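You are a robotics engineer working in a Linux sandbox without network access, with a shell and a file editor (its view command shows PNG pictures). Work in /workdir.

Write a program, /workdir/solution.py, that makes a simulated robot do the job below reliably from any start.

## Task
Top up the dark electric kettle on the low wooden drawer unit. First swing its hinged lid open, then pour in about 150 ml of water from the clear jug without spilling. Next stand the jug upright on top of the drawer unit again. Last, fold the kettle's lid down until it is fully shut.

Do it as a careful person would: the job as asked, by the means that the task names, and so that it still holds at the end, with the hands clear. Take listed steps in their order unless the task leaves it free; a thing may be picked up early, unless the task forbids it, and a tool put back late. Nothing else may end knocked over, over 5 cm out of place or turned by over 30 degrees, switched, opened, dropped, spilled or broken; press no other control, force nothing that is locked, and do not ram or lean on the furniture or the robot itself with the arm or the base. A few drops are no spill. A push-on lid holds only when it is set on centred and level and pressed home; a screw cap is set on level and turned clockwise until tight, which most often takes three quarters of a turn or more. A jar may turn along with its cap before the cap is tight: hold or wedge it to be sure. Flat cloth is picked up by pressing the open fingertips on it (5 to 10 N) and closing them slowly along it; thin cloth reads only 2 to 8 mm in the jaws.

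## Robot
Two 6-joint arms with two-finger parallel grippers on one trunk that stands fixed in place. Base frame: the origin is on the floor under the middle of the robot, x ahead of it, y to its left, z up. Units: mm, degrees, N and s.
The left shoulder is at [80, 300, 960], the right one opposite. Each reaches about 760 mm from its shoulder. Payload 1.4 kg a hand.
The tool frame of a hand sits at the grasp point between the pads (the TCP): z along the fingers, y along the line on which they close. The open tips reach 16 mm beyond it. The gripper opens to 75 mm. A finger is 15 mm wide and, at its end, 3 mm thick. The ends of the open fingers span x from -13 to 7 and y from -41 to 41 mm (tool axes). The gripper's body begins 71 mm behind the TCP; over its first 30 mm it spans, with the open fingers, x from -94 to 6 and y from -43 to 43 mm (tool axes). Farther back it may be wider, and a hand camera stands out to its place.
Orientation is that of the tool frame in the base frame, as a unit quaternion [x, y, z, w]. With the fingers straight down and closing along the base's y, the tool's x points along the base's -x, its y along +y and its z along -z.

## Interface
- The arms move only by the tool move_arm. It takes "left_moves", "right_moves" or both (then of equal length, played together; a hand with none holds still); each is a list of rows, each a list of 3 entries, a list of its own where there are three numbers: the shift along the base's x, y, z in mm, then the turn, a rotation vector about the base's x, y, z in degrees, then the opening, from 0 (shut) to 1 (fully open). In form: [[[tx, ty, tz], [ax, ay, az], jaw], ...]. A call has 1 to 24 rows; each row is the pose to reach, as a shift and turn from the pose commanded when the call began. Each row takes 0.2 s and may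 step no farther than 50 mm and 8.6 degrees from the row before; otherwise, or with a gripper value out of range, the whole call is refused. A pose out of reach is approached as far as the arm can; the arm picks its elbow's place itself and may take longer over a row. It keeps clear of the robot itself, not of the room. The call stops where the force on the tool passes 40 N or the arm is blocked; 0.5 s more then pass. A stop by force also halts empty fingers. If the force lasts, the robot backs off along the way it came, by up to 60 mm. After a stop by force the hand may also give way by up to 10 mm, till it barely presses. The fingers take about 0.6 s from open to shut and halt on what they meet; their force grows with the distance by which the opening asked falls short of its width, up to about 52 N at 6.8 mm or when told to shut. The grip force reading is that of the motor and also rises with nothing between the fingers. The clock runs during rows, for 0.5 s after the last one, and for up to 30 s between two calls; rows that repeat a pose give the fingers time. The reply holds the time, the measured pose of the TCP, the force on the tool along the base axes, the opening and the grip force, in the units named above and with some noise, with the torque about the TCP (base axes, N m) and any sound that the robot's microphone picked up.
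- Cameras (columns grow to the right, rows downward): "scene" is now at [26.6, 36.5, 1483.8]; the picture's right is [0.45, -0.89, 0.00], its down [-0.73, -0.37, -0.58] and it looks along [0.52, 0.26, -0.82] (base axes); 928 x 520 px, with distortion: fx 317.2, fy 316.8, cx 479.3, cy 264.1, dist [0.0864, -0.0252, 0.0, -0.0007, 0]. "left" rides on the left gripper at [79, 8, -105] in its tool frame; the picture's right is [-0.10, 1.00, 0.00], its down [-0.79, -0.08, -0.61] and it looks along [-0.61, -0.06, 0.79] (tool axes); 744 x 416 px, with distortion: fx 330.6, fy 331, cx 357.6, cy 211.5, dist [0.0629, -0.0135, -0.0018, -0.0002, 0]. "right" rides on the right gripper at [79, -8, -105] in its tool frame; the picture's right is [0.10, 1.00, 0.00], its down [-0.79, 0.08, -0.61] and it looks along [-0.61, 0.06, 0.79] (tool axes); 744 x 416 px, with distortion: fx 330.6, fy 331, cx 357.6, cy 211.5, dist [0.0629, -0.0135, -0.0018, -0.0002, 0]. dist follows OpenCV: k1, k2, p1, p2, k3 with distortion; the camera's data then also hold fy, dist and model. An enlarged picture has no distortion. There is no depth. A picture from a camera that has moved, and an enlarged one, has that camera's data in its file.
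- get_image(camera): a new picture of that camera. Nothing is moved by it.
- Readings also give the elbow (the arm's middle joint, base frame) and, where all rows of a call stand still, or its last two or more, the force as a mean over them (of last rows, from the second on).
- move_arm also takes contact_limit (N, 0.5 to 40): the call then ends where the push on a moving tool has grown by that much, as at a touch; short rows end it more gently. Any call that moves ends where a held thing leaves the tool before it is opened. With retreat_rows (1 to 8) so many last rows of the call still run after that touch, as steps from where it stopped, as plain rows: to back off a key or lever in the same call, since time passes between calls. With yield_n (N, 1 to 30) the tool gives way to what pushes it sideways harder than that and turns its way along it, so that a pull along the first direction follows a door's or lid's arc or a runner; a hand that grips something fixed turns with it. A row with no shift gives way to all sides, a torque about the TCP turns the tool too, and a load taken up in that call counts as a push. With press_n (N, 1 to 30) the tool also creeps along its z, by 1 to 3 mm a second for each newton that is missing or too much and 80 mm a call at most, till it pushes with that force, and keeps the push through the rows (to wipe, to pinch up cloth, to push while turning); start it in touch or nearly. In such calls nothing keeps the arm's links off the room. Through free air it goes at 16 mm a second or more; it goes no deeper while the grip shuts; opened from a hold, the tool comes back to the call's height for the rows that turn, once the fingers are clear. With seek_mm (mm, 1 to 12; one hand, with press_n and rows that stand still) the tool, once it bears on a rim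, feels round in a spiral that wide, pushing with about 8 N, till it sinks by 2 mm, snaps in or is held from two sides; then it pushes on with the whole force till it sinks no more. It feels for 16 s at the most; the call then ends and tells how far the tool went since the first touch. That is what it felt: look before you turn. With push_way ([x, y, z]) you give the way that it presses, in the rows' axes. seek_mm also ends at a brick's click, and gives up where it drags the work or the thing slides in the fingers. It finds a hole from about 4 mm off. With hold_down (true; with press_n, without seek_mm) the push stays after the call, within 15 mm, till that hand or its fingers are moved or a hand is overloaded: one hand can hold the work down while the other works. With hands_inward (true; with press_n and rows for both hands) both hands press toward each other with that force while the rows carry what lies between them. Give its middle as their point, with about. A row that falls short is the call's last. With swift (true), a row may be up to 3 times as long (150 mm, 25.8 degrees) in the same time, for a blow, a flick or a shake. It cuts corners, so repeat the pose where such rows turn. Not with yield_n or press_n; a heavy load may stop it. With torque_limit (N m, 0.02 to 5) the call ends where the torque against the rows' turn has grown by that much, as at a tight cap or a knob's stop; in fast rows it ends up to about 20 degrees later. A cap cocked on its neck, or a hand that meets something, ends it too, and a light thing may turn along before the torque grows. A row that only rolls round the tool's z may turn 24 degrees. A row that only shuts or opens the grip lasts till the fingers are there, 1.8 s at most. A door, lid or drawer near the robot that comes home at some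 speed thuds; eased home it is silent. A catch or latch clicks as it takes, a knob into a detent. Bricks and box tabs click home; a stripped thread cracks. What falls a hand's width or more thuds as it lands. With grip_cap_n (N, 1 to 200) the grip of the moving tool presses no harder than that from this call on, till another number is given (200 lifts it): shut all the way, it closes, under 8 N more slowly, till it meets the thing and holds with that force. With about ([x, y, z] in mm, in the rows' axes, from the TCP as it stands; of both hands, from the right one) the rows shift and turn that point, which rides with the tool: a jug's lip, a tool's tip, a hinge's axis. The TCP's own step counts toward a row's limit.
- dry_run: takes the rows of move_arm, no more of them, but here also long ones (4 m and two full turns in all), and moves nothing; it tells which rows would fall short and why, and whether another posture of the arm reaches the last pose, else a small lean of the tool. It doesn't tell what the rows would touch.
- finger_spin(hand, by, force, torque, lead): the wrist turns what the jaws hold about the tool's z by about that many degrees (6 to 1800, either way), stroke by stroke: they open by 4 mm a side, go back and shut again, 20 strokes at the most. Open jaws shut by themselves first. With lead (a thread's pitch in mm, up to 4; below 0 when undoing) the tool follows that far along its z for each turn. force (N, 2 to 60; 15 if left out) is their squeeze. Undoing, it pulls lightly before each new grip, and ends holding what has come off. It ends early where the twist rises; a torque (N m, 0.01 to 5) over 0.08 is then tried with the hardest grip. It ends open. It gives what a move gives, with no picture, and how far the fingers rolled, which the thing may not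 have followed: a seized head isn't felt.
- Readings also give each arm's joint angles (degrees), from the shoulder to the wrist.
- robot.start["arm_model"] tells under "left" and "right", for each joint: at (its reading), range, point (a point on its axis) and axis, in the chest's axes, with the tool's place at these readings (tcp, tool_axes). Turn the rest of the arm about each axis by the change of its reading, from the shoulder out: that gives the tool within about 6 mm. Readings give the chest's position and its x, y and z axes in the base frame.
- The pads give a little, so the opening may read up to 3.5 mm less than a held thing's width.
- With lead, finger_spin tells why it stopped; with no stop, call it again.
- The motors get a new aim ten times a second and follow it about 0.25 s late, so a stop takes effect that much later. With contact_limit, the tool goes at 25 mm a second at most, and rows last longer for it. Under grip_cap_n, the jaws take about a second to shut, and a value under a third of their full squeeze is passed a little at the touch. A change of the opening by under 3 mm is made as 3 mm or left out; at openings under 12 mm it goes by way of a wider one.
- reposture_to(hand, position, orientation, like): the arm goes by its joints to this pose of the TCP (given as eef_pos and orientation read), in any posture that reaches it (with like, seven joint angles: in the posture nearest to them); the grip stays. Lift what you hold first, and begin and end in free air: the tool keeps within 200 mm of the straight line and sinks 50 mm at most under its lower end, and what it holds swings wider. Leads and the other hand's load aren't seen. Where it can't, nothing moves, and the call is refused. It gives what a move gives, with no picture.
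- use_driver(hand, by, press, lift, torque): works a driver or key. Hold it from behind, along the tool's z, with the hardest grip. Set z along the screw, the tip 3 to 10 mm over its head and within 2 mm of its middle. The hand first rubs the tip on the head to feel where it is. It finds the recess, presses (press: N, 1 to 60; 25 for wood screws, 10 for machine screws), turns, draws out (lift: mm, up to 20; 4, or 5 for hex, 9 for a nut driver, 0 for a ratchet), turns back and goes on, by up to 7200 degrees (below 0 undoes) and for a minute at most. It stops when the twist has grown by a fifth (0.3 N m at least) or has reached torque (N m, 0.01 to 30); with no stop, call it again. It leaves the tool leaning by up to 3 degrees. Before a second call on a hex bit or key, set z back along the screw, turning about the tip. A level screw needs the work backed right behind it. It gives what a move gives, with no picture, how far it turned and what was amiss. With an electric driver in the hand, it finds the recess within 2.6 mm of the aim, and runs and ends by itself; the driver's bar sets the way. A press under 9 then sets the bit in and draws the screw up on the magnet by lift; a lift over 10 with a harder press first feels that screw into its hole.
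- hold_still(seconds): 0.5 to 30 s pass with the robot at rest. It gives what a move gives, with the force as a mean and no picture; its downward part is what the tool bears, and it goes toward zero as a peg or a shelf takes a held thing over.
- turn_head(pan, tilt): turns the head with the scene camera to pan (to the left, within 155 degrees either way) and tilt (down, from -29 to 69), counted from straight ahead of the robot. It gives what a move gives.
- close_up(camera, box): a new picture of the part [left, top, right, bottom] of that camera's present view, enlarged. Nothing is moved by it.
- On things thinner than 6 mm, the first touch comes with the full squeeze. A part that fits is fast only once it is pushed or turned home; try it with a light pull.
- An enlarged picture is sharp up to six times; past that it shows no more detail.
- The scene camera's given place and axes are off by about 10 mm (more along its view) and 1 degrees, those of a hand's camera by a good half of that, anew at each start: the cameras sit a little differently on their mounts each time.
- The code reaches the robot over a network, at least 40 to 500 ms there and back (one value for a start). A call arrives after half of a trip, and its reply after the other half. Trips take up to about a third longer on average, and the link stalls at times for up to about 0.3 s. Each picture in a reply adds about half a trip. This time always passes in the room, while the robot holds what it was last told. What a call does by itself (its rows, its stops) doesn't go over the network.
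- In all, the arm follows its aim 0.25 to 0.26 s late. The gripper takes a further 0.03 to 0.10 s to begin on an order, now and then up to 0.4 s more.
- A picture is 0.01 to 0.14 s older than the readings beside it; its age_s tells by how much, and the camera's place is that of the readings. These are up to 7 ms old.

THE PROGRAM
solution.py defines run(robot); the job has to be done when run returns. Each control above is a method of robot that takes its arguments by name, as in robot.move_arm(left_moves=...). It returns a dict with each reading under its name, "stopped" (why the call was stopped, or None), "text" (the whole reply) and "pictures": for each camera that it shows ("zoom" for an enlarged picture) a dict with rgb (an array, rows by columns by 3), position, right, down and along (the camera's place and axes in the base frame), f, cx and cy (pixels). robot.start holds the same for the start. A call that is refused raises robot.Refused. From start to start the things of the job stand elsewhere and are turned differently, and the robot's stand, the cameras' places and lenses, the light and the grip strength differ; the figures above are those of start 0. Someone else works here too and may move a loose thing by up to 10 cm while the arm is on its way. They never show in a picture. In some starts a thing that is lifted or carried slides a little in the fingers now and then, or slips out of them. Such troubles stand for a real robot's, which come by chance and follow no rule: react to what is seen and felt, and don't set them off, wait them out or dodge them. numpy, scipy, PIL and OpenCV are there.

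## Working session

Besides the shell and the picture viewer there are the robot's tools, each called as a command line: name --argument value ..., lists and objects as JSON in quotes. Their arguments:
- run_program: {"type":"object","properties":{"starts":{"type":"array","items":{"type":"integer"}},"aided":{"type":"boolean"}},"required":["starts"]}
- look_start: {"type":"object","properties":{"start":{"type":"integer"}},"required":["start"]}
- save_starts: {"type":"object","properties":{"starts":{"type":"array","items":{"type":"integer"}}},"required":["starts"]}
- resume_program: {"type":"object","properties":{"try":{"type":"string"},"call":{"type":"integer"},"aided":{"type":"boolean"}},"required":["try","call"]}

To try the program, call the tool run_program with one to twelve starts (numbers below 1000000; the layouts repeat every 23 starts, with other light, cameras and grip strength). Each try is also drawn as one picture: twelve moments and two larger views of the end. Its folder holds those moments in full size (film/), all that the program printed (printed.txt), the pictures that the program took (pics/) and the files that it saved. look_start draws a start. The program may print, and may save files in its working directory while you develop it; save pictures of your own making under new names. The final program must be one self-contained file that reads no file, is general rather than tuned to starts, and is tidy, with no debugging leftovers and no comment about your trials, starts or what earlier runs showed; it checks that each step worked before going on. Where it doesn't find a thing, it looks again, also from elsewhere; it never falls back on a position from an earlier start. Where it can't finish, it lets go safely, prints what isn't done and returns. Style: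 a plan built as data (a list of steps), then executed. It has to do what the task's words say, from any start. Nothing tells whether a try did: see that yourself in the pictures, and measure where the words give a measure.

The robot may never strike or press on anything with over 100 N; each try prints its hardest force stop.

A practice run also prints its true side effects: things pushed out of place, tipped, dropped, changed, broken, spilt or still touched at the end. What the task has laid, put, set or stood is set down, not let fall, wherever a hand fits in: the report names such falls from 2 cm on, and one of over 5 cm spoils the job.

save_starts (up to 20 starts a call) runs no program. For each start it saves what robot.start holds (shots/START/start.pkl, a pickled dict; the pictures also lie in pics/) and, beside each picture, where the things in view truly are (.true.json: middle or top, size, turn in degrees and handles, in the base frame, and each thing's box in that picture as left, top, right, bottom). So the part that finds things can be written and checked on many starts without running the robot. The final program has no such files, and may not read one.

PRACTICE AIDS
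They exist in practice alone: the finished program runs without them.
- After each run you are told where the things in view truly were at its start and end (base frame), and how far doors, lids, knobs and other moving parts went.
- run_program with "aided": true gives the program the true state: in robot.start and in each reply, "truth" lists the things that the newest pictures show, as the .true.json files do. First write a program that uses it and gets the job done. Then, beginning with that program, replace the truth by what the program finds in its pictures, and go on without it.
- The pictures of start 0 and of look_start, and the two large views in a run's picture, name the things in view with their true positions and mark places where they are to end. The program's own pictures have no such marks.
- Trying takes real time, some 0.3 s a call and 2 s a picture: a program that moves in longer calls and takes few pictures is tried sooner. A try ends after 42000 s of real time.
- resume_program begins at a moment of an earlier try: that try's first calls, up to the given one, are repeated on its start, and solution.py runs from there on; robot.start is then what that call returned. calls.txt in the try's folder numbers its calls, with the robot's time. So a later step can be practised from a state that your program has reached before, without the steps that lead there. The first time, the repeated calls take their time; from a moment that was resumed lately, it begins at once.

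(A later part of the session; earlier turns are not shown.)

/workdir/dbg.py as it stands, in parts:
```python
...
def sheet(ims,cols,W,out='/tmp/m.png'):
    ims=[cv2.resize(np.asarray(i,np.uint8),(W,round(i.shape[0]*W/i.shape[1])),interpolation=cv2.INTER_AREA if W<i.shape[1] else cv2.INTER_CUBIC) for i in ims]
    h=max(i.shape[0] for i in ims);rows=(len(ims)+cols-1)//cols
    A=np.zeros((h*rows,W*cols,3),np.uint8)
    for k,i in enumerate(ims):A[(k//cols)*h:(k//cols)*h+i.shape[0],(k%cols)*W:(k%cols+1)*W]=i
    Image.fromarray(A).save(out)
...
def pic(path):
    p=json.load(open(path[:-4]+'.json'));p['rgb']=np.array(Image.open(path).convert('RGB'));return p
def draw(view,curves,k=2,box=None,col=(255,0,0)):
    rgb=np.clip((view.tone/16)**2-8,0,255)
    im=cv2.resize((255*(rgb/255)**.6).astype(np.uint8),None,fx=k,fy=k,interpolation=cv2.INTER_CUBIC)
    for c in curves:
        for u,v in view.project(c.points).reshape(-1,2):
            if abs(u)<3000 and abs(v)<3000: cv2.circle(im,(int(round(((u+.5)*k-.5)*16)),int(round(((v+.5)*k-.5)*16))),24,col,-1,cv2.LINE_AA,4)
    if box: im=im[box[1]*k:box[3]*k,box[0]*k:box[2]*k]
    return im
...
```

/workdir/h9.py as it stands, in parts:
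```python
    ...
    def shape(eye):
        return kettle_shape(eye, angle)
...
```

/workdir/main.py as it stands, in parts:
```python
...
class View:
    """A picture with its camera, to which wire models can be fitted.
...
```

run_program --starts '[124,125,126,127,128,129,130,131,132,133,135,136]'

```text
start 124: the program ran to its end; ended at 262 s after 140 calls; force stops 0; side effects: none; picture: runs/043_start124/film.png
truly, at the start (base frame, mm): kettle lid middle [533.0, -17.0, 830.0], turned to -0.0 degrees (shut 0.0, open 85.0); water jug middle [397.0, 99.0, 660.0], turned -142.0 degrees; electric kettle middle [551.0, -32.0, 719.0], turned -40.0 degrees; tissue pack middle [590.0, 187.0, 761.0], turned -137.0 degrees; tissue pack middle [590.0, 187.0, 726.0], turned -133.0 degrees; tissue pack middle [590.0, 187.0, 691.0], turned -137.0 degrees; cup lid middle [700.0, -403.0, 894.0], turned -135.0 degrees; tissue pack middle [590.0, 187.0, 656.0], turned -133.0 degrees; clear tub middle [598.0, 202.0, 670.0], turned -135.0 degrees; takeaway cup middle [700.0, -403.0, 805.0], turned -135.0 degrees; tissue pack middle [590.0, 187.0, 621.0], turned -137.0 degrees; small card box middle [757.0, -304.0, 767.0], turned -105.0 degrees; pedestal key middle [550.0, -234.0, 538.0], turned -135.0 degrees; pedestal lock middle [565.0, -222.0, 538.0], turned to 90.0 degrees (shut 0.0, open 90.0); kettle switch middle [617.0, -88.0, 639.0], turned to 0.0 degrees (shut 0.0, open 14.0); kettle base middle [534.0, -18.0, 611.0], turned -40.0 degrees
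truly, at the end (base frame, mm): kettle lid middle [534.0, -17.0, 830.0], turned to -0.0 degrees (shut 0.0, open 85.0); water jug middle [418.0, 79.0, 660.0], turned -133.0 degrees; electric kettle middle [550.0, -32.0, 719.0], turned -41.0 degrees; tissue pack middle [590.0, 187.0, 761.0], turned -137.0 degrees; tissue pack middle [590.0, 187.0, 726.0], turned -133.0 degrees; tissue pack middle [590.0, 187.0, 691.0], turned -137.0 degrees; cup lid middle [700.0, -403.0, 894.0], turned -135.0 degrees; tissue pack middle [590.0, 187.0, 656.0], turned -133.0 degrees; clear tub middle [598.0, 202.0, 670.0], turned -135.0 degrees; takeaway cup middle [700.0, -403.0, 805.0], turned -135.0 degrees; tissue pack middle [590.0, 187.0, 621.0], turned -137.0 degrees; small card box middle [757.0, -304.0, 767.0], turned -105.0 degrees
truly, parts that move: kettle lid turns from 0 (shut) to 85 (open) degrees: -0 at the start, -0 to 85 on the way, -0 at the end; pedestal lock turns from 0 (shut) to 90 (open) degrees: 90 at the start, 90 to 90 on the way, 90 at the end; kettle switch turns from 0 (shut) to 14 (open) degrees: 0 at the start, 0 to 0 on the way, 0 at the end; pedestal top drawer slides from 0 (shut) to 330 (open) mm: 0 at the start, 0 to 0 on the way, 0 at the end; desk lamp head turns from 0 (shut) to 60 (open) degrees: 48 at the start, 48 to 48 on the way, 48 at the end; desk lamp power button slides from 0 (shut) to 2 (open) mm: -0 at the start, -0 to -0 on the way, -0 at the end; pedestal middle drawer slides from 0 (shut) to 330 (open) mm: 0 at the start, 0 to 0 on the way, 0 at the end
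Done: about 151 ml poured, the jug stands, the lid is shut.

start 125: the program ran to its end; ended at 250 s after 128 calls; force stops 0; side effects: none; picture: runs/043_start125/film.png
truly, at the start (base frame, mm): kettle lid middle [533.0, -17.0, 830.0], turned to -0.0 degrees (shut 0.0, open 85.0); water jug middle [369.0, 54.0, 660.0], turned 39.0 degrees; electric kettle middle [551.0, -32.0, 719.0], turned -40.0 degrees; pedestal top top [607.0, 49.0, 600.0], turned -45.0 degrees; tissue pack middle [590.0, 187.0, 761.0], turned -137.0 degrees; tissue pack middle [590.0, 187.0, 726.0], turned -133.0 degrees; tissue pack middle [590.0, 187.0, 691.0], turned -137.0 degrees; tissue pack middle [590.0, 187.0, 656.0], turned -133.0 degrees; cup lid middle [700.0, -403.0, 894.0], turned -135.0 degrees; clear tub middle [598.0, 202.0, 670.0], turned -135.0 degrees; takeaway cup middle [700.0, -403.0, 805.0], turned -135.0 degrees; tissue pack middle [590.0, 187.0, 621.0], turned -137.0 degrees; small card box middle [757.0, -304.0, 767.0], turned -105.0 degrees; pedestal key middle [550.0, -234.0, 538.0], turned -135.0 degrees; pedestal lock middle [565.0, -222.0, 538.0], turned to 90.0 degrees (shut 0.0, open 90.0); kettle base middle [534.0, -18.0, 611.0], turned -40.0 degrees
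truly, at the end (base frame, mm): kettle lid middle [533.0, -15.0, 830.0], turned to -0.0 degrees (shut 0.0, open 85.0); water jug middle [394.0, 45.0, 660.0], turned 41.0 degrees; electric kettle middle [550.0, -32.0, 720.0], turned -42.0 degrees; tissue pack middle [590.0, 187.0, 761.0], turned -137.0 degrees; tissue pack middle [590.0, 187.0, 726.0], turned -133.0 degrees; tissue pack middle [590.0, 187.0, 691.0], turned -137.0 degrees; cup lid middle [700.0, -403.0, 894.0], turned -135.0 degrees; tissue pack middle [590.0, 187.0, 656.0], turned -133.0 degrees; clear tub middle [598.0, 202.0, 670.0], turned -135.0 degrees; takeaway cup middle [700.0, -403.0, 805.0], turned -135.0 degrees; tissue pack middle [590.0, 187.0, 621.0], turned -137.0 degrees; small card box middle [757.0, -304.0, 767.0], turned -105.0 degrees
truly, parts that move: kettle lid turns from 0 (shut) to 85 (open) degrees: -0 at the start, -0 to 85 on the way, -0 at the end; pedestal lock turns from 0 (shut) to 90 (open) degrees: 90 at the start, 90 to 90 on the way, 90 at the end; kettle switch turns from 0 (shut) to 14 (open) degrees: 0 at the start, 0 to 0 on the way, 0 at the end; pedestal top drawer slides from 0 (shut) to 330 (open) mm: 0 at the start, 0 to 0 on the way, 0 at the end; desk lamp head turns from 0 (shut) to 60 (open) degrees: 48 at the start, 48 to 48 on the way, 48 at the end; desk lamp power button slides from 0 (shut) to 2 (open) mm: -0 at the start, -0 to -0 on the way, -0 at the end; pedestal middle drawer slides from 0 (shut) to 330 (open) mm: 0 at the start, 0 to 0 on the way, 0 at the end
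Done: about 153 ml poured, the jug stands, the lid is shut.

start 126: the program ran to its end; ended at 247 s after 132 calls; force stops 0; side effects: none; picture: runs/043_start126/film.png
truly, at the start (base frame, mm): kettle lid middle [533.0, -17.0, 830.0], turned to -0.0 degrees (shut 0.0, open 85.0); water jug middle [390.0, 94.0, 660.0], turned 46.0 degrees; electric kettle middle [551.0, -32.0, 719.0], turned -40.0 degrees; pedestal top top [607.0, 49.0, 600.0], turned -45.0 degrees; tissue pack middle [590.0, 187.0, 761.0], turned -137.0 degrees; tissue pack middle [590.0, 187.0, 726.0], turned -133.0 degrees; tissue pack middle [590.0, 187.0, 691.0], turned -137.0 degrees; tissue pack middle [590.0, 187.0, 656.0], turned -133.0 degrees; clear tub middle [598.0, 202.0, 670.0], turned -135.0 degrees; takeaway cup middle [700.0, -403.0, 805.0], turned -135.0 degrees; tissue pack middle [590.0, 187.0, 621.0], turned -137.0 degrees; small card box middle [757.0, -304.0, 767.0], turned -105.0 degrees; pedestal key middle [550.0, -234.0, 538.0], turned -135.0 degrees; kettle switch middle [617.0, -88.0, 639.0], turned to 0.0 degrees (shut 0.0, open 14.0); pedestal lock middle [565.0, -222.0, 538.0], turned to 90.0 degrees (shut 0.0, open 90.0); kettle base middle [534.0, -18.0, 611.0], turned -40.0 degrees
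truly, at the end (base frame, mm): kettle lid middle [532.0, -16.0, 830.0], turned to -0.0 degrees (shut 0.0, open 85.0); water jug middle [413.0, 83.0, 660.0], turned 51.0 degrees; electric kettle middle [551.0, -32.0, 720.0], turned -39.0 degrees; tissue pack middle [590.0, 187.0, 761.0], turned -137.0 degrees; tissue pack middle [590.0, 187.0, 726.0], turned -133.0 degrees; tissue pack middle [590.0, 187.0, 691.0], turned -137.0 degrees; cup lid middle [700.0, -403.0, 894.0], turned -135.0 degrees; tissue pack middle [590.0, 187.0, 656.0], turned -133.0 degrees; takeaway cup middle [700.0, -403.0, 805.0], turned -135.0 degrees; clear tub middle [598.0, 202.0, 670.0], turned -135.0 degrees; tissue pack middle [590.0, 187.0, 621.0], turned -137.0 degrees; small card box middle [757.0, -304.0, 767.0], turned -105.0 degrees
truly, parts that move: kettle lid turns from 0 (shut) to 85 (open) degrees: -0 at the start, -0 to 85 on the way, -0 at the end; kettle switch turns from 0 (shut) to 14 (open) degrees: 0 at the start, 0 to 0 on the way, 0 at the end; pedestal lock turns from 0 (shut) to 90 (open) degrees: 90 at the start, 90 to 90 on the way, 90 at the end; pedestal top drawer slides from 0 (shut) to 330 (open) mm: 0 at the start, 0 to 0 on the way, 0 at the end; desk lamp head turns from 0 (shut) to 60 (open) degrees: 48 at the start, 48 to 48 on the way, 48 at the end; desk lamp power button slides from 0 (shut) to 2 (open) mm: -0 at the start, -0 to -0 on the way, -0 at the end; pedestal middle drawer slides from 0 (shut) to 330 (open) mm: 0 at the start, 0 to 0 on the way, 0 at the end
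Done: about 148 ml poured, the jug stands, the lid is shut.

start 127: the program ran to its end; ended at 294 s after 137 calls; force stops 0; side effects: none; picture: runs/043_start127/film.png
truly, at the start (base frame, mm): kettle lid middle [533.0, -17.0, 830.0], turned to -0.0 degrees (shut 0.0, open 85.0); water jug middle [422.0, 113.0, 660.0], turned 47.0 degrees; electric kettle middle [551.0, -32.0, 719.0], turned -40.0 degrees; pedestal top top [607.0, 49.0, 600.0], turned -45.0 degrees; tissue pack middle [590.0, 187.0, 761.0], turned -137.0 degrees; tissue pack middle [590.0, 187.0, 726.0], turned -133.0 degrees; tissue pack middle [590.0, 187.0, 691.0], turned -137.0 degrees; tissue pack middle [590.0, 187.0, 656.0], turned -133.0 degrees; cup lid middle [700.0, -403.0, 894.0], turned -135.0 degrees; clear tub middle [598.0, 202.0, 670.0], turned -135.0 degrees; takeaway cup middle [700.0, -403.0, 805.0], turned -135.0 degrees; tissue pack middle [590.0, 187.0, 621.0], turned -137.0 degrees; small card box middle [757.0, -304.0, 767.0], turned -105.0 degrees; pedestal key middle [550.0, -234.0, 538.0], turned -135.0 degrees; kettle switch middle [617.0, -88.0, 639.0], turned to 0.0 degrees (shut 0.0, open 14.0); pedestal lock middle [565.0, -222.0, 538.0], turned to 90.0 degrees (shut 0.0, open 90.0)
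truly, at the end (base frame, mm): kettle lid middle [532.0, -16.0, 830.0], turned to -0.0 degrees (shut 0.0, open 85.0); water jug middle [440.0, 100.0, 660.0], turned 46.0 degrees; electric kettle middle [550.0, -32.0, 719.0], turned -41.0 degrees; tissue pack middle [590.0, 187.0, 761.0], turned -137.0 degrees; tissue pack middle [590.0, 187.0, 726.0], turned -133.0 degrees; tissue pack middle [590.0, 187.0, 691.0], turned -137.0 degrees; cup lid middle [700.0, -403.0, 894.0], turned -135.0 degrees; tissue pack middle [590.0, 187.0, 656.0], turned -133.0 degrees; clear tub middle [598.0, 202.0, 670.0], turned -135.0 degrees; takeaway cup middle [700.0, -403.0, 805.0], turned -135.0 degrees; tissue pack middle [590.0, 187.0, 621.0], turned -137.0 degrees; small card box middle [757.0, -304.0, 767.0], turned -105.0 degrees
truly, parts that move: kettle lid turns from 0 (shut) to 85 (open) degrees: -0 at the start, -0 to 85 on the way, -0 at the end; kettle switch turns from 0 (shut) to 14 (open) degrees: 0 at the start, 0 to 0 on the way, 0 at the end; pedestal lock turns from 0 (shut) to 90 (open) degrees: 90 at the start, 90 to 90 on the way, 90 at the end; pedestal top drawer slides from 0 (shut) to 330 (open) mm: 0 at the start, 0 to 0 on the way, 0 at the end; desk lamp head turns from 0 (shut) to 60 (open) degrees: 48 at the start, 48 to 48 on the way, 48 at the end; desk lamp power button slides from 0 (shut) to 2 (open) mm: -0 at the start, -0 to -0 on the way, -0 at the end; pedestal middle drawer slides from 0 (shut) to 330 (open) mm: 0 at the start, 0 to 0 on the way, 0 at the end
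Done: about 162 ml poured, the jug stands, the lid is shut.

start 128: the program ran to its end; ended at 285 s after 167 calls; force stops 0; side effects: none; picture: runs/043_start128/film.png
truly, at the start (base frame, mm): kettle lid middle [533.0, -17.0, 830.0], turned to -0.0 degrees (shut 0.0, open 85.0); water jug middle [417.0, 96.0, 660.0], turned 48.0 degrees; electric kettle middle [551.0, -32.0, 719.0], turned -40.0 degrees; pedestal top top [607.0, 49.0, 600.0], turned -45.0 degrees; tissue pack middle [590.0, 187.0, 761.0], turned -137.0 degrees; tissue pack middle [590.0, 187.0, 726.0], turned -133.0 degrees; tissue pack middle [590.0, 187.0, 691.0], turned -137.0 degrees; cup lid middle [700.0, -403.0, 894.0], turned -135.0 degrees; tissue pack middle [590.0, 187.0, 656.0], turned -133.0 degrees; clear tub middle [598.0, 202.0, 670.0], turned -135.0 degrees; takeaway cup middle [700.0, -403.0, 805.0], turned -135.0 degrees; tissue pack middle [590.0, 187.0, 621.0], turned -137.0 degrees; small card box middle [757.0, -304.0, 767.0], turned -105.0 degrees; pedestal key middle [550.0, -234.0, 538.0], turned -135.0 degrees; kettle switch middle [617.0, -88.0, 639.0], turned to 0.0 degrees (shut 0.0, open 14.0); pedestal lock middle [565.0, -222.0, 538.0], turned to 90.0 degrees (shut 0.0, open 90.0)
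truly, at the end (base frame, mm): kettle lid middle [534.0, -16.0, 830.0], turned to -0.0 degrees (shut 0.0, open 85.0); water jug middle [441.0, 92.0, 660.0], turned 58.0 degrees; electric kettle middle [550.0, -32.0, 719.0], turned -42.0 degrees; pedestal top top [607.0, 49.0, 600.0], turned -45.0 degrees; tissue pack middle [590.0, 187.0, 761.0], turned -137.0 degrees; tissue pack middle [590.0, 187.0, 726.0], turned -133.0 degrees; tissue pack middle [590.0, 187.0, 691.0], turned -137.0 degrees; cup lid middle [700.0, -403.0, 894.0], turned -135.0 degrees; tissue pack middle [590.0, 187.0, 656.0], turned -133.0 degrees; clear tub middle [598.0, 202.0, 670.0], turned -135.0 degrees; takeaway cup middle [700.0, -403.0, 805.0], turned -135.0 degrees; tissue pack middle [590.0, 187.0, 621.0], turned -137.0 degrees; small card box middle [757.0, -304.0, 767.0], turned -105.0 degrees
truly, parts that move: kettle lid turns from 0 (shut) to 85 (open) degrees: -0 at the start, -0 to 85 on the way, -0 at the end; kettle switch turns from 0 (shut) to 14 (open) degrees: 0 at the start, 0 to 0 on the way, 0 at the end; pedestal lock turns from 0 (shut) to 90 (open) degrees: 90 at the start, 90 to 90 on the way, 90 at the end; pedestal top drawer slides from 0 (shut) to 330 (open) mm: 0 at the start, 0 to 0 on the way, 0 at the end; desk lamp head turns from 0 (shut) to 60 (open) degrees: 48 at the start, 48 to 48 on the way, 48 at the end; desk lamp power button slides from 0 (shut) to 2 (open) mm: -0 at the start, -0 to -0 on the way, -0 at the end; pedestal middle drawer slides from 0 (shut) to 330 (open) mm: 0 at the start, 0 to 0 on the way, 0 at the end
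Setback: the jug has slid in the fingers.
Done: about 160 ml poured, the jug stands, the lid is shut.

start 129: the program ran to its end; ended at 262 s after 135 calls; force stops 0; side effects: none; picture: runs/043_start129/film.png
truly, at the start (base frame, mm): kettle lid middle [533.0, -17.0, 830.0], turned to -0.0 degrees (shut 0.0, open 85.0); water jug middle [386.0, 78.0, 660.0], turned -128.0 degrees; electric kettle middle [551.0, -32.0, 719.0], turned -40.0 degrees; pedestal top top [607.0, 49.0, 600.0], turned -45.0 degrees; tissue pack middle [590.0, 187.0, 761.0], turned -137.0 degrees; tissue pack middle [590.0, 187.0, 726.0], turned -133.0 degrees; tissue pack middle [590.0, 187.0, 691.0], turned -137.0 degrees; cup lid middle [700.0, -403.0, 894.0], turned -135.0 degrees; tissue pack middle [590.0, 187.0, 656.0], turned -133.0 degrees; clear tub middle [598.0, 202.0, 670.0], turned -135.0 degrees; takeaway cup middle [700.0, -403.0, 805.0], turned -135.0 degrees; tissue pack middle [590.0, 187.0, 621.0], turned -137.0 degrees; small card box middle [757.0, -304.0, 767.0], turned -105.0 degrees; pedestal key middle [550.0, -234.0, 538.0], turned -135.0 degrees; kettle switch middle [617.0, -88.0, 639.0], turned to 0.0 degrees (shut 0.0, open 14.0); pedestal lock middle [565.0, -222.0, 538.0], turned to 90.0 degrees (shut 0.0, open 90.0)
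truly, at the end (base frame, mm): kettle lid middle [534.0, -16.0, 830.0], turned to -0.0 degrees (shut 0.0, open 85.0); water jug middle [410.0, 66.0, 660.0], turned -121.0 degrees; electric kettle middle [550.0, -32.0, 719.0], turned -42.0 degrees; tissue pack middle [590.0, 187.0, 761.0], turned -137.0 degrees; tissue pack middle [590.0, 187.0, 726.0], turned -133.0 degrees; cup lid middle [700.0, -403.0, 894.0], turned -135.0 degrees; tissue pack middle [590.0, 187.0, 691.0], turned -137.0 degrees; takeaway cup middle [700.0, -403.0, 805.0], turned -135.0 degrees; tissue pack middle [590.0, 187.0, 656.0], turned -133.0 degrees; clear tub middle [598.0, 202.0, 670.0], turned -135.0 degrees; tissue pack middle [590.0, 187.0, 621.0], turned -137.0 degrees; small card box middle [757.0, -304.0, 767.0], turned -105.0 degrees; kettle switch middle [614.0, -91.0, 638.0], turned to 0.0 degrees (shut 0.0, open 14.0)
truly, parts that move: kettle lid turns from 0 (shut) to 85 (open) degrees: -0 at the start, -0 to 85 on the way, -0 at the end; kettle switch turns from 0 (shut) to 14 (open) degrees: 0 at the start, 0 to 0 on the way, 0 at the end; pedestal lock turns from 0 (shut) to 90 (open) degrees: 90 at the start, 90 to 90 on the way, 90 at the end; pedestal top drawer slides from 0 (shut) to 330 (open) mm: 0 at the start, 0 to 0 on the way, 0 at the end; desk lamp head turns from 0 (shut) to 60 (open) degrees: 48 at the start, 48 to 48 on the way, 48 at the end; desk lamp power button slides from 0 (shut) to 2 (open) mm: -0 at the start, -0 to -0 on the way, -0 at the end; pedestal middle drawer slides from 0 (shut) to 330 (open) mm: 0 at the start, 0 to 0 on the way, 0 at the end
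Done: about 147 ml poured, the jug stands, the lid is shut.

start 130: the program ran to its end; ended at 262 s after 133 calls; force stops 0; side effects: none; picture: runs/043_start130/film.png
truly, at the start (base frame, mm): kettle lid middle [533.0, -17.0, 830.0], turned to -0.0 degrees (shut 0.0, open 85.0); water jug middle [357.0, 42.0, 660.0], turned 45.0 degrees; electric kettle middle [551.0, -32.0, 719.0], turned -40.0 degrees; pedestal top top [607.0, 49.0, 600.0], turned -45.0 degrees; tissue pack middle [590.0, 187.0, 761.0], turned -137.0 degrees; tissue pack middle [590.0, 187.0, 726.0], turned -133.0 degrees; tissue pack middle [590.0, 187.0, 691.0], turned -137.0 degrees; tissue pack middle [590.0, 187.0, 656.0], turned -133.0 degrees; cup lid middle [700.0, -403.0, 894.0], turned -135.0 degrees; clear tub middle [598.0, 202.0, 670.0], turned -135.0 degrees; takeaway cup middle [700.0, -403.0, 805.0], turned -135.0 degrees; tissue pack middle [590.0, 187.0, 621.0], turned -137.0 degrees; small card box middle [757.0, -304.0, 767.0], turned -105.0 degrees; pedestal key middle [550.0, -234.0, 538.0], turned -135.0 degrees; kettle switch middle [617.0, -88.0, 639.0], turned to 0.0 degrees (shut 0.0, open 14.0); pedestal lock middle [565.0, -222.0, 538.0], turned to 90.0 degrees (shut 0.0, open 90.0)
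truly, at the end (base frame, mm): kettle lid middle [534.0, -17.0, 830.0], turned to -0.0 degrees (shut 0.0, open 85.0); water jug middle [380.0, 35.0, 660.0], turned 42.0 degrees; electric kettle middle [550.0, -32.0, 719.0], turned -42.0 degrees; tissue pack middle [590.0, 187.0, 761.0], turned -137.0 degrees; tissue pack middle [590.0, 187.0, 726.0], turned -133.0 degrees; tissue pack middle [590.0, 187.0, 691.0], turned -137.0 degrees; cup lid middle [700.0, -403.0, 894.0], turned -135.0 degrees; tissue pack middle [590.0, 187.0, 656.0], turned -133.0 degrees; clear tub middle [598.0, 202.0, 670.0], turned -135.0 degrees; takeaway cup middle [700.0, -403.0, 805.0], turned -135.0 degrees; tissue pack middle [590.0, 187.0, 621.0], turned -137.0 degrees; small card box middle [757.0, -304.0, 767.0], turned -105.0 degrees
truly, parts that move: kettle lid turns from 0 (shut) to 85 (open) degrees: -0 at the start, -0 to 85 on the way, -0 at the end; kettle switch turns from 0 (shut) to 14 (open) degrees: 0 at the start, 0 to 0 on the way, 0 at the end; pedestal lock turns from 0 (shut) to 90 (open) degrees: 90 at the start, 90 to 90 on the way, 90 at the end; pedestal top drawer slides from 0 (shut) to 330 (open) mm: 0 at the start, 0 to 0 on the way, 0 at the end; desk lamp head turns from 0 (shut) to 60 (open) degrees: 48 at the start, 48 to 48 on the way, 48 at the end; desk lamp power button slides from 0 (shut) to 2 (open) mm: -0 at the start, -0 to -0 on the way, -0 at the end; pedestal middle drawer slides from 0 (shut) to 330 (open) mm: 0 at the start, 0 to 0 on the way, 0 at the end
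Done: about 157 ml poured, the jug stands, the lid is shut.

start 131: the program ran to its end; ended at 308 s after 145 calls; force stops 0; side effects: none; picture: runs/043_start131/film.png
truly, at the start (base frame, mm): kettle lid middle [533.0, -17.0, 830.0], turned to -0.0 degrees (shut 0.0, open 85.0); water jug middle [354.0, 45.0, 660.0], turned -134.0 degrees; electric kettle middle [551.0, -32.0, 719.0], turned -40.0 degrees; pedestal top top [607.0, 49.0, 600.0], turned -45.0 degrees; tissue pack middle [590.0, 187.0, 761.0], turned -137.0 degrees; tissue pack middle [590.0, 187.0, 726.0], turned -133.0 degrees; tissue pack middle [590.0, 187.0, 691.0], turned -137.0 degrees; cup lid middle [700.0, -403.0, 894.0], turned -135.0 degrees; tissue pack middle [590.0, 187.0, 656.0], turned -133.0 degrees; clear tub middle [598.0, 202.0, 670.0], turned -135.0 degrees; takeaway cup middle [700.0, -403.0, 805.0], turned -135.0 degrees; tissue pack middle [590.0, 187.0, 621.0], turned -137.0 degrees; small card box middle [757.0, -304.0, 767.0], turned -105.0 degrees; pedestal key middle [550.0, -234.0, 538.0], turned -135.0 degrees; kettle switch middle [617.0, -88.0, 639.0], turned to 0.0 degrees (shut 0.0, open 14.0); pedestal lock middle [565.0, -222.0, 538.0], turned to 90.0 degrees (shut 0.0, open 90.0)
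truly, at the end (base frame, mm): kettle lid middle [533.0, -16.0, 830.0], turned to -0.0 degrees (shut 0.0, open 85.0); water jug middle [383.0, 33.0, 660.0], turned -130.0 degrees; electric kettle middle [550.0, -33.0, 719.0], turned -43.0 degrees; tissue pack middle [590.0, 187.0, 761.0], turned -137.0 degrees; tissue pack middle [590.0, 187.0, 726.0], turned -133.0 degrees; tissue pack middle [590.0, 187.0, 691.0], turned -137.0 degrees; cup lid middle [700.0, -403.0, 894.0], turned -135.0 degrees; tissue pack middle [590.0, 187.0, 656.0], turned -133.0 degrees; takeaway cup middle [700.0, -403.0, 805.0], turned -135.0 degrees; clear tub middle [598.0, 202.0, 670.0], turned -135.0 degrees; tissue pack middle [590.0, 187.0, 621.0], turned -137.0 degrees; small card box middle [757.0, -304.0, 767.0], turned -105.0 degrees
truly, parts that move: kettle lid turns from 0 (shut) to 85 (open) degrees: -0 at the start, -0 to 85 on the way, -0 at the end; kettle switch turns from 0 (shut) to 14 (open) degrees: 0 at the start, 0 to 0 on the way, 0 at the end; pedestal lock turns from 0 (shut) to 90 (open) degrees: 90 at the start, 90 to 90 on the way, 90 at the end; pedestal top drawer slides from 0 (shut) to 330 (open) mm: 0 at the start, 0 to 0 on the way, 0 at the end; desk lamp head turns from 0 (shut) to 60 (open) degrees: 48 at the start, 48 to 48 on the way, 48 at the end; desk lamp power button slides from 0 (shut) to 2 (open) mm: -0 at the start, -0 to -0 on the way, -0 at the end; pedestal middle drawer slides from 0 (shut) to 330 (open) mm: 0 at the start, 0 to 0 on the way, 0 at the end
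Done: about 145 ml poured, the jug stands, the lid is shut.

start 132: the program ran to its end; ended at 262 s after 136 calls; force stops 0; side effects: none; picture: runs/043_start132/film.png
truly, at the start (base frame, mm): kettle lid middle [568.0, 19.0, 830.0], turned to -0.0 degrees (shut 0.0, open 85.0); water jug middle [420.0, 109.0, 660.0], turned -145.0 degrees; electric kettle middle [586.0, 4.0, 719.0], turned -40.0 degrees; pedestal top top [643.0, 84.0, 600.0], turned -45.0 degrees; tissue pack middle [626.0, 223.0, 761.0], turned -137.0 degrees; tissue pack middle [626.0, 223.0, 726.0], turned -133.0 degrees; tissue pack middle [626.0, 223.0, 691.0], turned -137.0 degrees; tissue pack middle [626.0, 223.0, 656.0], turned -133.0 degrees; clear tub middle [633.0, 237.0, 670.0], turned -135.0 degrees; cup lid middle [735.0, -368.0, 894.0], turned -135.0 degrees; takeaway cup middle [735.0, -368.0, 805.0], turned -135.0 degrees; tissue pack middle [626.0, 223.0, 621.0], turned -137.0 degrees; pedestal key middle [586.0, -199.0, 538.0], turned -135.0 degrees; small card box middle [792.0, -269.0, 767.0], turned -105.0 degrees; pedestal lock middle [601.0, -187.0, 538.0], turned to 90.0 degrees (shut 0.0, open 90.0); kettle base middle [569.0, 18.0, 611.0], turned -40.0 degrees
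truly, at the end (base frame, mm): kettle lid middle [569.0, 20.0, 830.0], turned to -0.0 degrees (shut 0.0, open 85.0); water jug middle [438.0, 98.0, 660.0], turned -144.0 degrees; electric kettle middle [585.0, 3.0, 719.0], turned -42.0 degrees; tissue pack middle [626.0, 223.0, 761.0], turned -137.0 degrees; tissue pack middle [626.0, 223.0, 726.0], turned -133.0 degrees; tissue pack middle [626.0, 223.0, 691.0], turned -137.0 degrees; cup lid middle [735.0, -368.0, 894.0], turned -135.0 degrees; tissue pack middle [626.0, 223.0, 656.0], turned -133.0 degrees; clear tub middle [633.0, 237.0, 670.0], turned -135.0 degrees; takeaway cup middle [735.0, -368.0, 805.0], turned -135.0 degrees; tissue pack middle [626.0, 223.0, 621.0], turned -137.0 degrees
truly, parts that move: kettle lid turns from 0 (shut) to 85 (open) degrees: -0 at the start, -0 to 85 on the way, -0 at the end; pedestal lock turns from 0 (shut) to 90 (open) degrees: 90 at the start, 90 to 90 on the way, 90 at the end; kettle switch turns from 0 (shut) to 14 (open) degrees: 0 at the start, 0 to 0 on the way, 0 at the end; pedestal top drawer slides from 0 (shut) to 330 (open) mm: 0 at the start, 0 to 0 on the way, 0 at the end; desk lamp head turns from 0 (shut) to 60 (open) degrees: 48 at the start, 48 to 48 on the way, 48 at the end; desk lamp power button slides from 0 (shut) to 2 (open) mm: -0 at the start, -0 to -0 on the way, -0 at the end; pedestal middle drawer slides from 0 (shut) to 330 (open) mm: 0 at the start, 0 to 0 on the way, 0 at the end
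Done: about 151 ml poured, the jug stands, the lid is shut.

start 133: the program ran to its end; ended at 267 s after 143 calls; force stops 0; side effects: none; picture: runs/043_start133/film.png
truly, at the start (base frame, mm): kettle lid middle [533.0, -17.0, 830.0], turned to -0.0 degrees (shut 0.0, open 85.0); water jug middle [383.0, 76.0, 660.0], turned -143.0 degrees; electric kettle middle [551.0, -32.0, 719.0], turned -40.0 degrees; pedestal top top [607.0, 49.0, 600.0], turned -45.0 degrees; tissue pack middle [590.0, 187.0, 761.0], turned -137.0 degrees; tissue pack middle [590.0, 187.0, 726.0], turned -133.0 degrees; tissue pack middle [590.0, 187.0, 691.0], turned -137.0 degrees; tissue pack middle [590.0, 187.0, 656.0], turned -133.0 degrees; clear tub middle [598.0, 202.0, 670.0], turned -135.0 degrees; cup lid middle [700.0, -403.0, 894.0], turned -135.0 degrees; takeaway cup middle [700.0, -403.0, 805.0], turned -135.0 degrees; tissue pack middle [590.0, 187.0, 621.0], turned -137.0 degrees; small card box middle [757.0, -304.0, 767.0], turned -105.0 degrees; pedestal key middle [550.0, -234.0, 538.0], turned -135.0 degrees; pedestal lock middle [565.0, -222.0, 538.0], turned to 90.0 degrees (shut 0.0, open 90.0); kettle switch middle [617.0, -88.0, 639.0], turned to 0.0 degrees (shut 0.0, open 14.0)
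truly, at the end (base frame, mm): kettle lid middle [534.0, -16.0, 830.0], turned to -0.0 degrees (shut 0.0, open 85.0); water jug middle [406.0, 61.0, 660.0], turned -141.0 degrees; electric kettle middle [552.0, -31.0, 719.0], turned -36.0 degrees; pedestal top top [607.0, 49.0, 600.0], turned -45.0 degrees; tissue pack middle [590.0, 187.0, 761.0], turned -137.0 degrees; tissue pack middle [590.0, 187.0, 726.0], turned -133.0 degrees; tissue pack middle [590.0, 187.0, 691.0], turned -137.0 degrees; cup lid middle [700.0, -403.0, 894.0], turned -135.0 degrees; tissue pack middle [590.0, 187.0, 656.0], turned -133.0 degrees; clear tub middle [598.0, 202.0, 670.0], turned -135.0 degrees; takeaway cup middle [700.0, -403.0, 805.0], turned -135.0 degrees; tissue pack middle [590.0, 187.0, 621.0], turned -137.0 degrees; small card box middle [757.0, -304.0, 767.0], turned -105.0 degrees
truly, parts that move: kettle lid turns from 0 (shut) to 85 (open) degrees: -0 at the start, -0 to 85 on the way, -0 at the end; pedestal lock turns from 0 (shut) to 90 (open) degrees: 90 at the start, 90 to 90 on the way, 90 at the end; kettle switch turns from 0 (shut) to 14 (open) degrees: 0 at the start, 0 to 0 on the way, 0 at the end; pedestal top drawer slides from 0 (shut) to 330 (open) mm: 0 at the start, 0 to 0 on the way, 0 at the end; desk lamp head turns from 0 (shut) to 60 (open) degrees: 48 at the start, 48 to 48 on the way, 48 at the end; desk lamp power button slides from 0 (shut) to 2 (open) mm: -0 at the start, -0 to -0 on the way, -0 at the end; pedestal middle drawer slides from 0 (shut) to 330 (open) mm: 0 at the start, 0 to 0 on the way, 0 at the end
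Done: about 148 ml poured, the jug stands, the lid is shut.

start 135: the program ran to its end; ended at 245 s after 138 calls; force stops 0; side effects: none; picture: runs/043_start135/film.png
truly, at the start (base frame, mm): kettle lid middle [603.0, -17.0, 830.0], turned to -0.0 degrees (shut 0.0, open 85.0); water jug middle [490.0, 105.0, 660.0], turned -129.0 degrees; electric kettle middle [621.0, -32.0, 719.0], turned -40.0 degrees; tissue pack middle [661.0, 187.0, 761.0], turned -137.0 degrees; tissue pack middle [661.0, 187.0, 726.0], turned -133.0 degrees; tissue pack middle [661.0, 187.0, 691.0], turned -137.0 degrees; tissue pack middle [661.0, 187.0, 656.0], turned -133.0 degrees; clear tub middle [668.0, 202.0, 670.0], turned -135.0 degrees; cup lid middle [771.0, -403.0, 894.0], turned -135.0 degrees; takeaway cup middle [771.0, -403.0, 805.0], turned -135.0 degrees; pedestal key middle [621.0, -234.0, 538.0], turned -135.0 degrees; pedestal lock middle [636.0, -222.0, 538.0], turned to 90.0 degrees (shut 0.0, open 90.0); small card box middle [827.0, -304.0, 767.0], turned -105.0 degrees; kettle base middle [605.0, -18.0, 611.0], turned -40.0 degrees
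truly, at the end (base frame, mm): kettle lid middle [604.0, -16.0, 830.0], turned to -0.0 degrees (shut 0.0, open 85.0); water jug middle [502.0, 89.0, 660.0], turned -130.0 degrees; electric kettle middle [621.0, -32.0, 719.0], turned -41.0 degrees; tissue pack middle [661.0, 187.0, 761.0], turned -137.0 degrees; tissue pack middle [661.0, 187.0, 726.0], turned -133.0 degrees; tissue pack middle [661.0, 187.0, 691.0], turned -137.0 degrees; tissue pack middle [661.0, 187.0, 656.0], turned -133.0 degrees; clear tub middle [668.0, 202.0, 670.0], turned -135.0 degrees; cup lid middle [771.0, -403.0, 894.0], turned -135.0 degrees; takeaway cup middle [771.0, -403.0, 805.0], turned -135.0 degrees
truly, parts that move: kettle lid turns from 0 (shut) to 85 (open) degrees: -0 at the start, -0 to 85 on the way, -0 at the end; pedestal lock turns from 0 (shut) to 90 (open) degrees: 90 at the start, 90 to 90 on the way, 90 at the end; kettle switch turns from 0 (shut) to 14 (open) degrees: 0 at the start, 0 to 0 on the way, 0 at the end; pedestal top drawer slides from 0 (shut) to 330 (open) mm: 0 at the start, 0 to 0 on the way, 0 at the end; desk lamp power button slides from 0 (shut) to 2 (open) mm: -0 at the start, -0 to -0 on the way, -0 at the end; desk lamp head turns from 0 (shut) to 60 (open) degrees: 48 at the start, 48 to 48 on the way, 48 at the end; pedestal middle drawer slides from 0 (shut) to 330 (open) mm: 0 at the start, 0 to 0 on the way, 0 at the end
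Done: about 154 ml poured, the jug stands, the lid is shut.

start 136: the program ran to its end; ended at 257 s after 137 calls; force stops 0; side effects: none; picture: runs/043_start136/film.png
truly, at the start (base frame, mm): kettle lid middle [533.0, -17.0, 830.0], turned to -0.0 degrees (shut 0.0, open 85.0); water jug middle [378.0, 65.0, 660.0], turned 47.0 degrees; electric kettle middle [551.0, -32.0, 719.0], turned -40.0 degrees; pedestal top top [607.0, 49.0, 600.0], turned -45.0 degrees; tissue pack middle [590.0, 187.0, 761.0], turned -137.0 degrees; tissue pack middle [590.0, 187.0, 726.0], turned -133.0 degrees; tissue pack middle [590.0, 187.0, 691.0], turned -137.0 degrees; tissue pack middle [590.0, 187.0, 656.0], turned -133.0 degrees; cup lid middle [700.0, -403.0, 894.0], turned -135.0 degrees; clear tub middle [598.0, 202.0, 670.0], turned -135.0 degrees; takeaway cup middle [700.0, -403.0, 805.0], turned -135.0 degrees; tissue pack middle [590.0, 187.0, 621.0], turned -137.0 degrees; small card box middle [757.0, -304.0, 767.0], turned -105.0 degrees; pedestal key middle [550.0, -234.0, 538.0], turned -135.0 degrees; kettle switch middle [617.0, -88.0, 639.0], turned to 0.0 degrees (shut 0.0, open 14.0); pedestal lock middle [565.0, -222.0, 538.0], turned to 90.0 degrees (shut 0.0, open 90.0)
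truly, at the end (base frame, mm): kettle lid middle [533.0, -17.0, 830.0], turned to -0.0 degrees (shut 0.0, open 85.0); water jug middle [398.0, 55.0, 660.0], turned 46.0 degrees; electric kettle middle [551.0, -31.0, 719.0], turned -39.0 degrees; tissue pack middle [590.0, 187.0, 761.0], turned -137.0 degrees; tissue pack middle [590.0, 187.0, 726.0], turned -133.0 degrees; tissue pack middle [590.0, 187.0, 691.0], turned -137.0 degrees; cup lid middle [700.0, -403.0, 894.0], turned -135.0 degrees; takeaway cup middle [700.0, -403.0, 805.0], turned -135.0 degrees; tissue pack middle [590.0, 187.0, 656.0], turned -133.0 degrees; clear tub middle [598.0, 202.0, 670.0], turned -135.0 degrees; tissue pack middle [590.0, 187.0, 621.0], turned -137.0 degrees; small card box middle [757.0, -304.0, 767.0], turned -105.0 degrees
truly, parts that move: kettle lid turns from 0 (shut) to 85 (open) degrees: -0 at the start, -0 to 85 on the way, -0 at the end; kettle switch turns from 0 (shut) to 14 (open) degrees: 0 at the start, 0 to 0 on the way, 0 at the end; pedestal lock turns from 0 (shut) to 90 (open) degrees: 90 at the start, 90 to 90 on the way, 90 at the end; pedestal top drawer slides from 0 (shut) to 330 (open) mm: 0 at the start, 0 to 0 on the way, 0 at the end; desk lamp head turns from 0 (shut) to 60 (open) degrees: 48 at the start, 48 to 48 on the way, 48 at the end; desk lamp power button slides from 0 (shut) to 2 (open) mm: -0 at the start, -0 to -0 on the way, -0 at the end; pedestal middle drawer slides from 0 (shut) to 330 (open) mm: 0 at the start, 0 to 0 on the way, 0 at the end
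Done: about 152 ml poured, the jug stands, the lid is shut.
```

View /workdir/runs/043_start128/film.png

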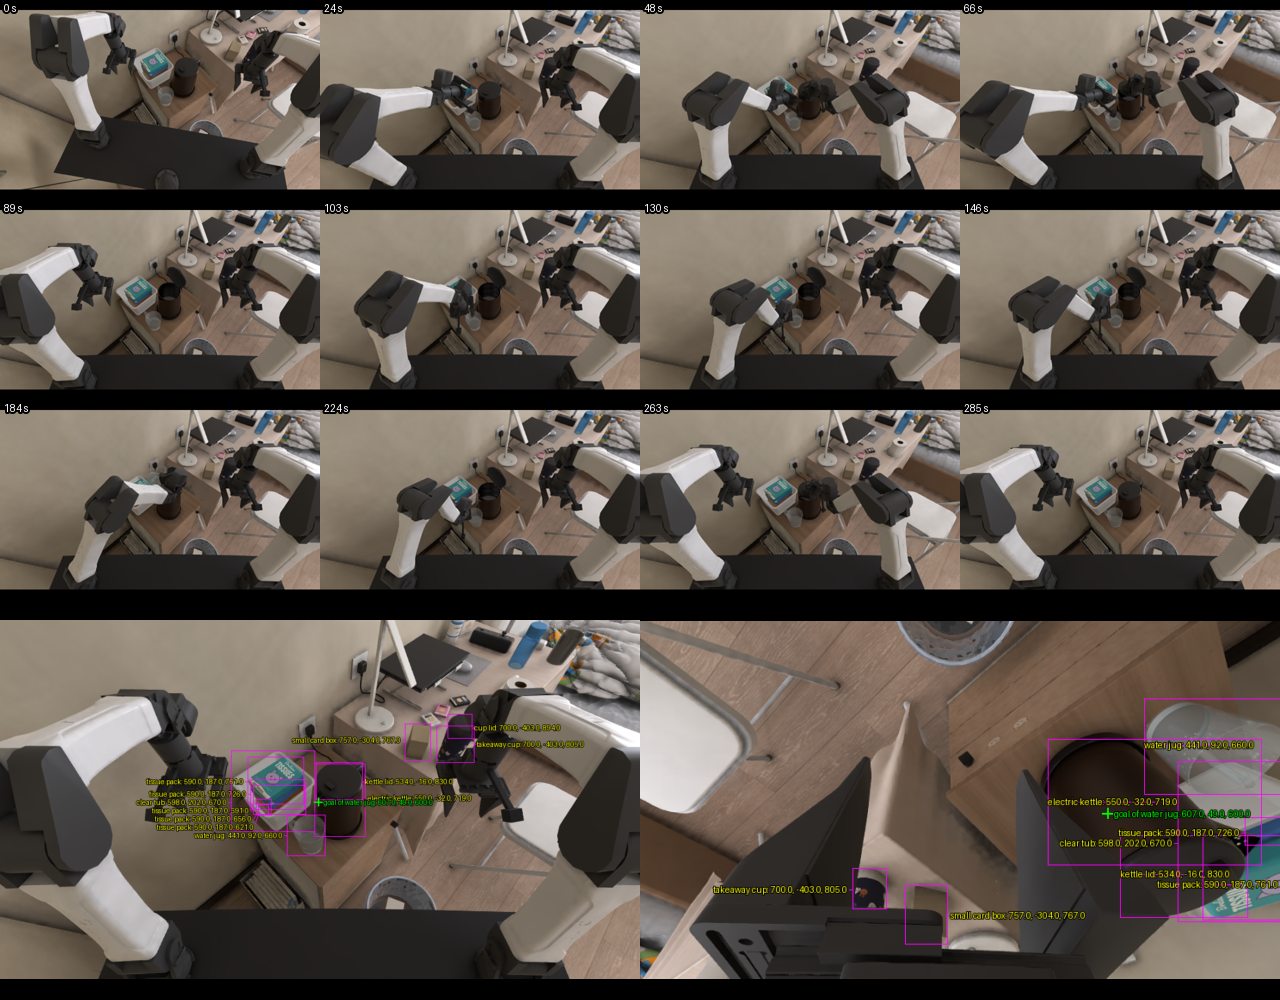

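```bash
cd /workdir; cat > p18.py <<'E'
from dbg import *
ims=[]
for d in sorted(glob.glob('runs/%s_start*'%sys.argv[1])):
    zs=[int(f[-12:-9]) for f in sorted(glob.glob(d+'/pics/*_zoom.png'))];jz=[z for z in zs if z-1 in zs]
    for z in (jz[0],jz[-1],zs[-1]):
        v=View(pic(d+'/pics/%03d_zoom.png'%z));h,w=v.tone.shape[:2]
        im=np.ascontiguousarray(draw(v,[],1,(w//2-h//2,0,w//2+h//2,h)));cv2.putText(im,d[14:],(10,50),0,1.6,(255,0,0),3);ims.append(im)
sheet(ims,9,215)
E
python p18.py 043
```

```text
(no output)
```

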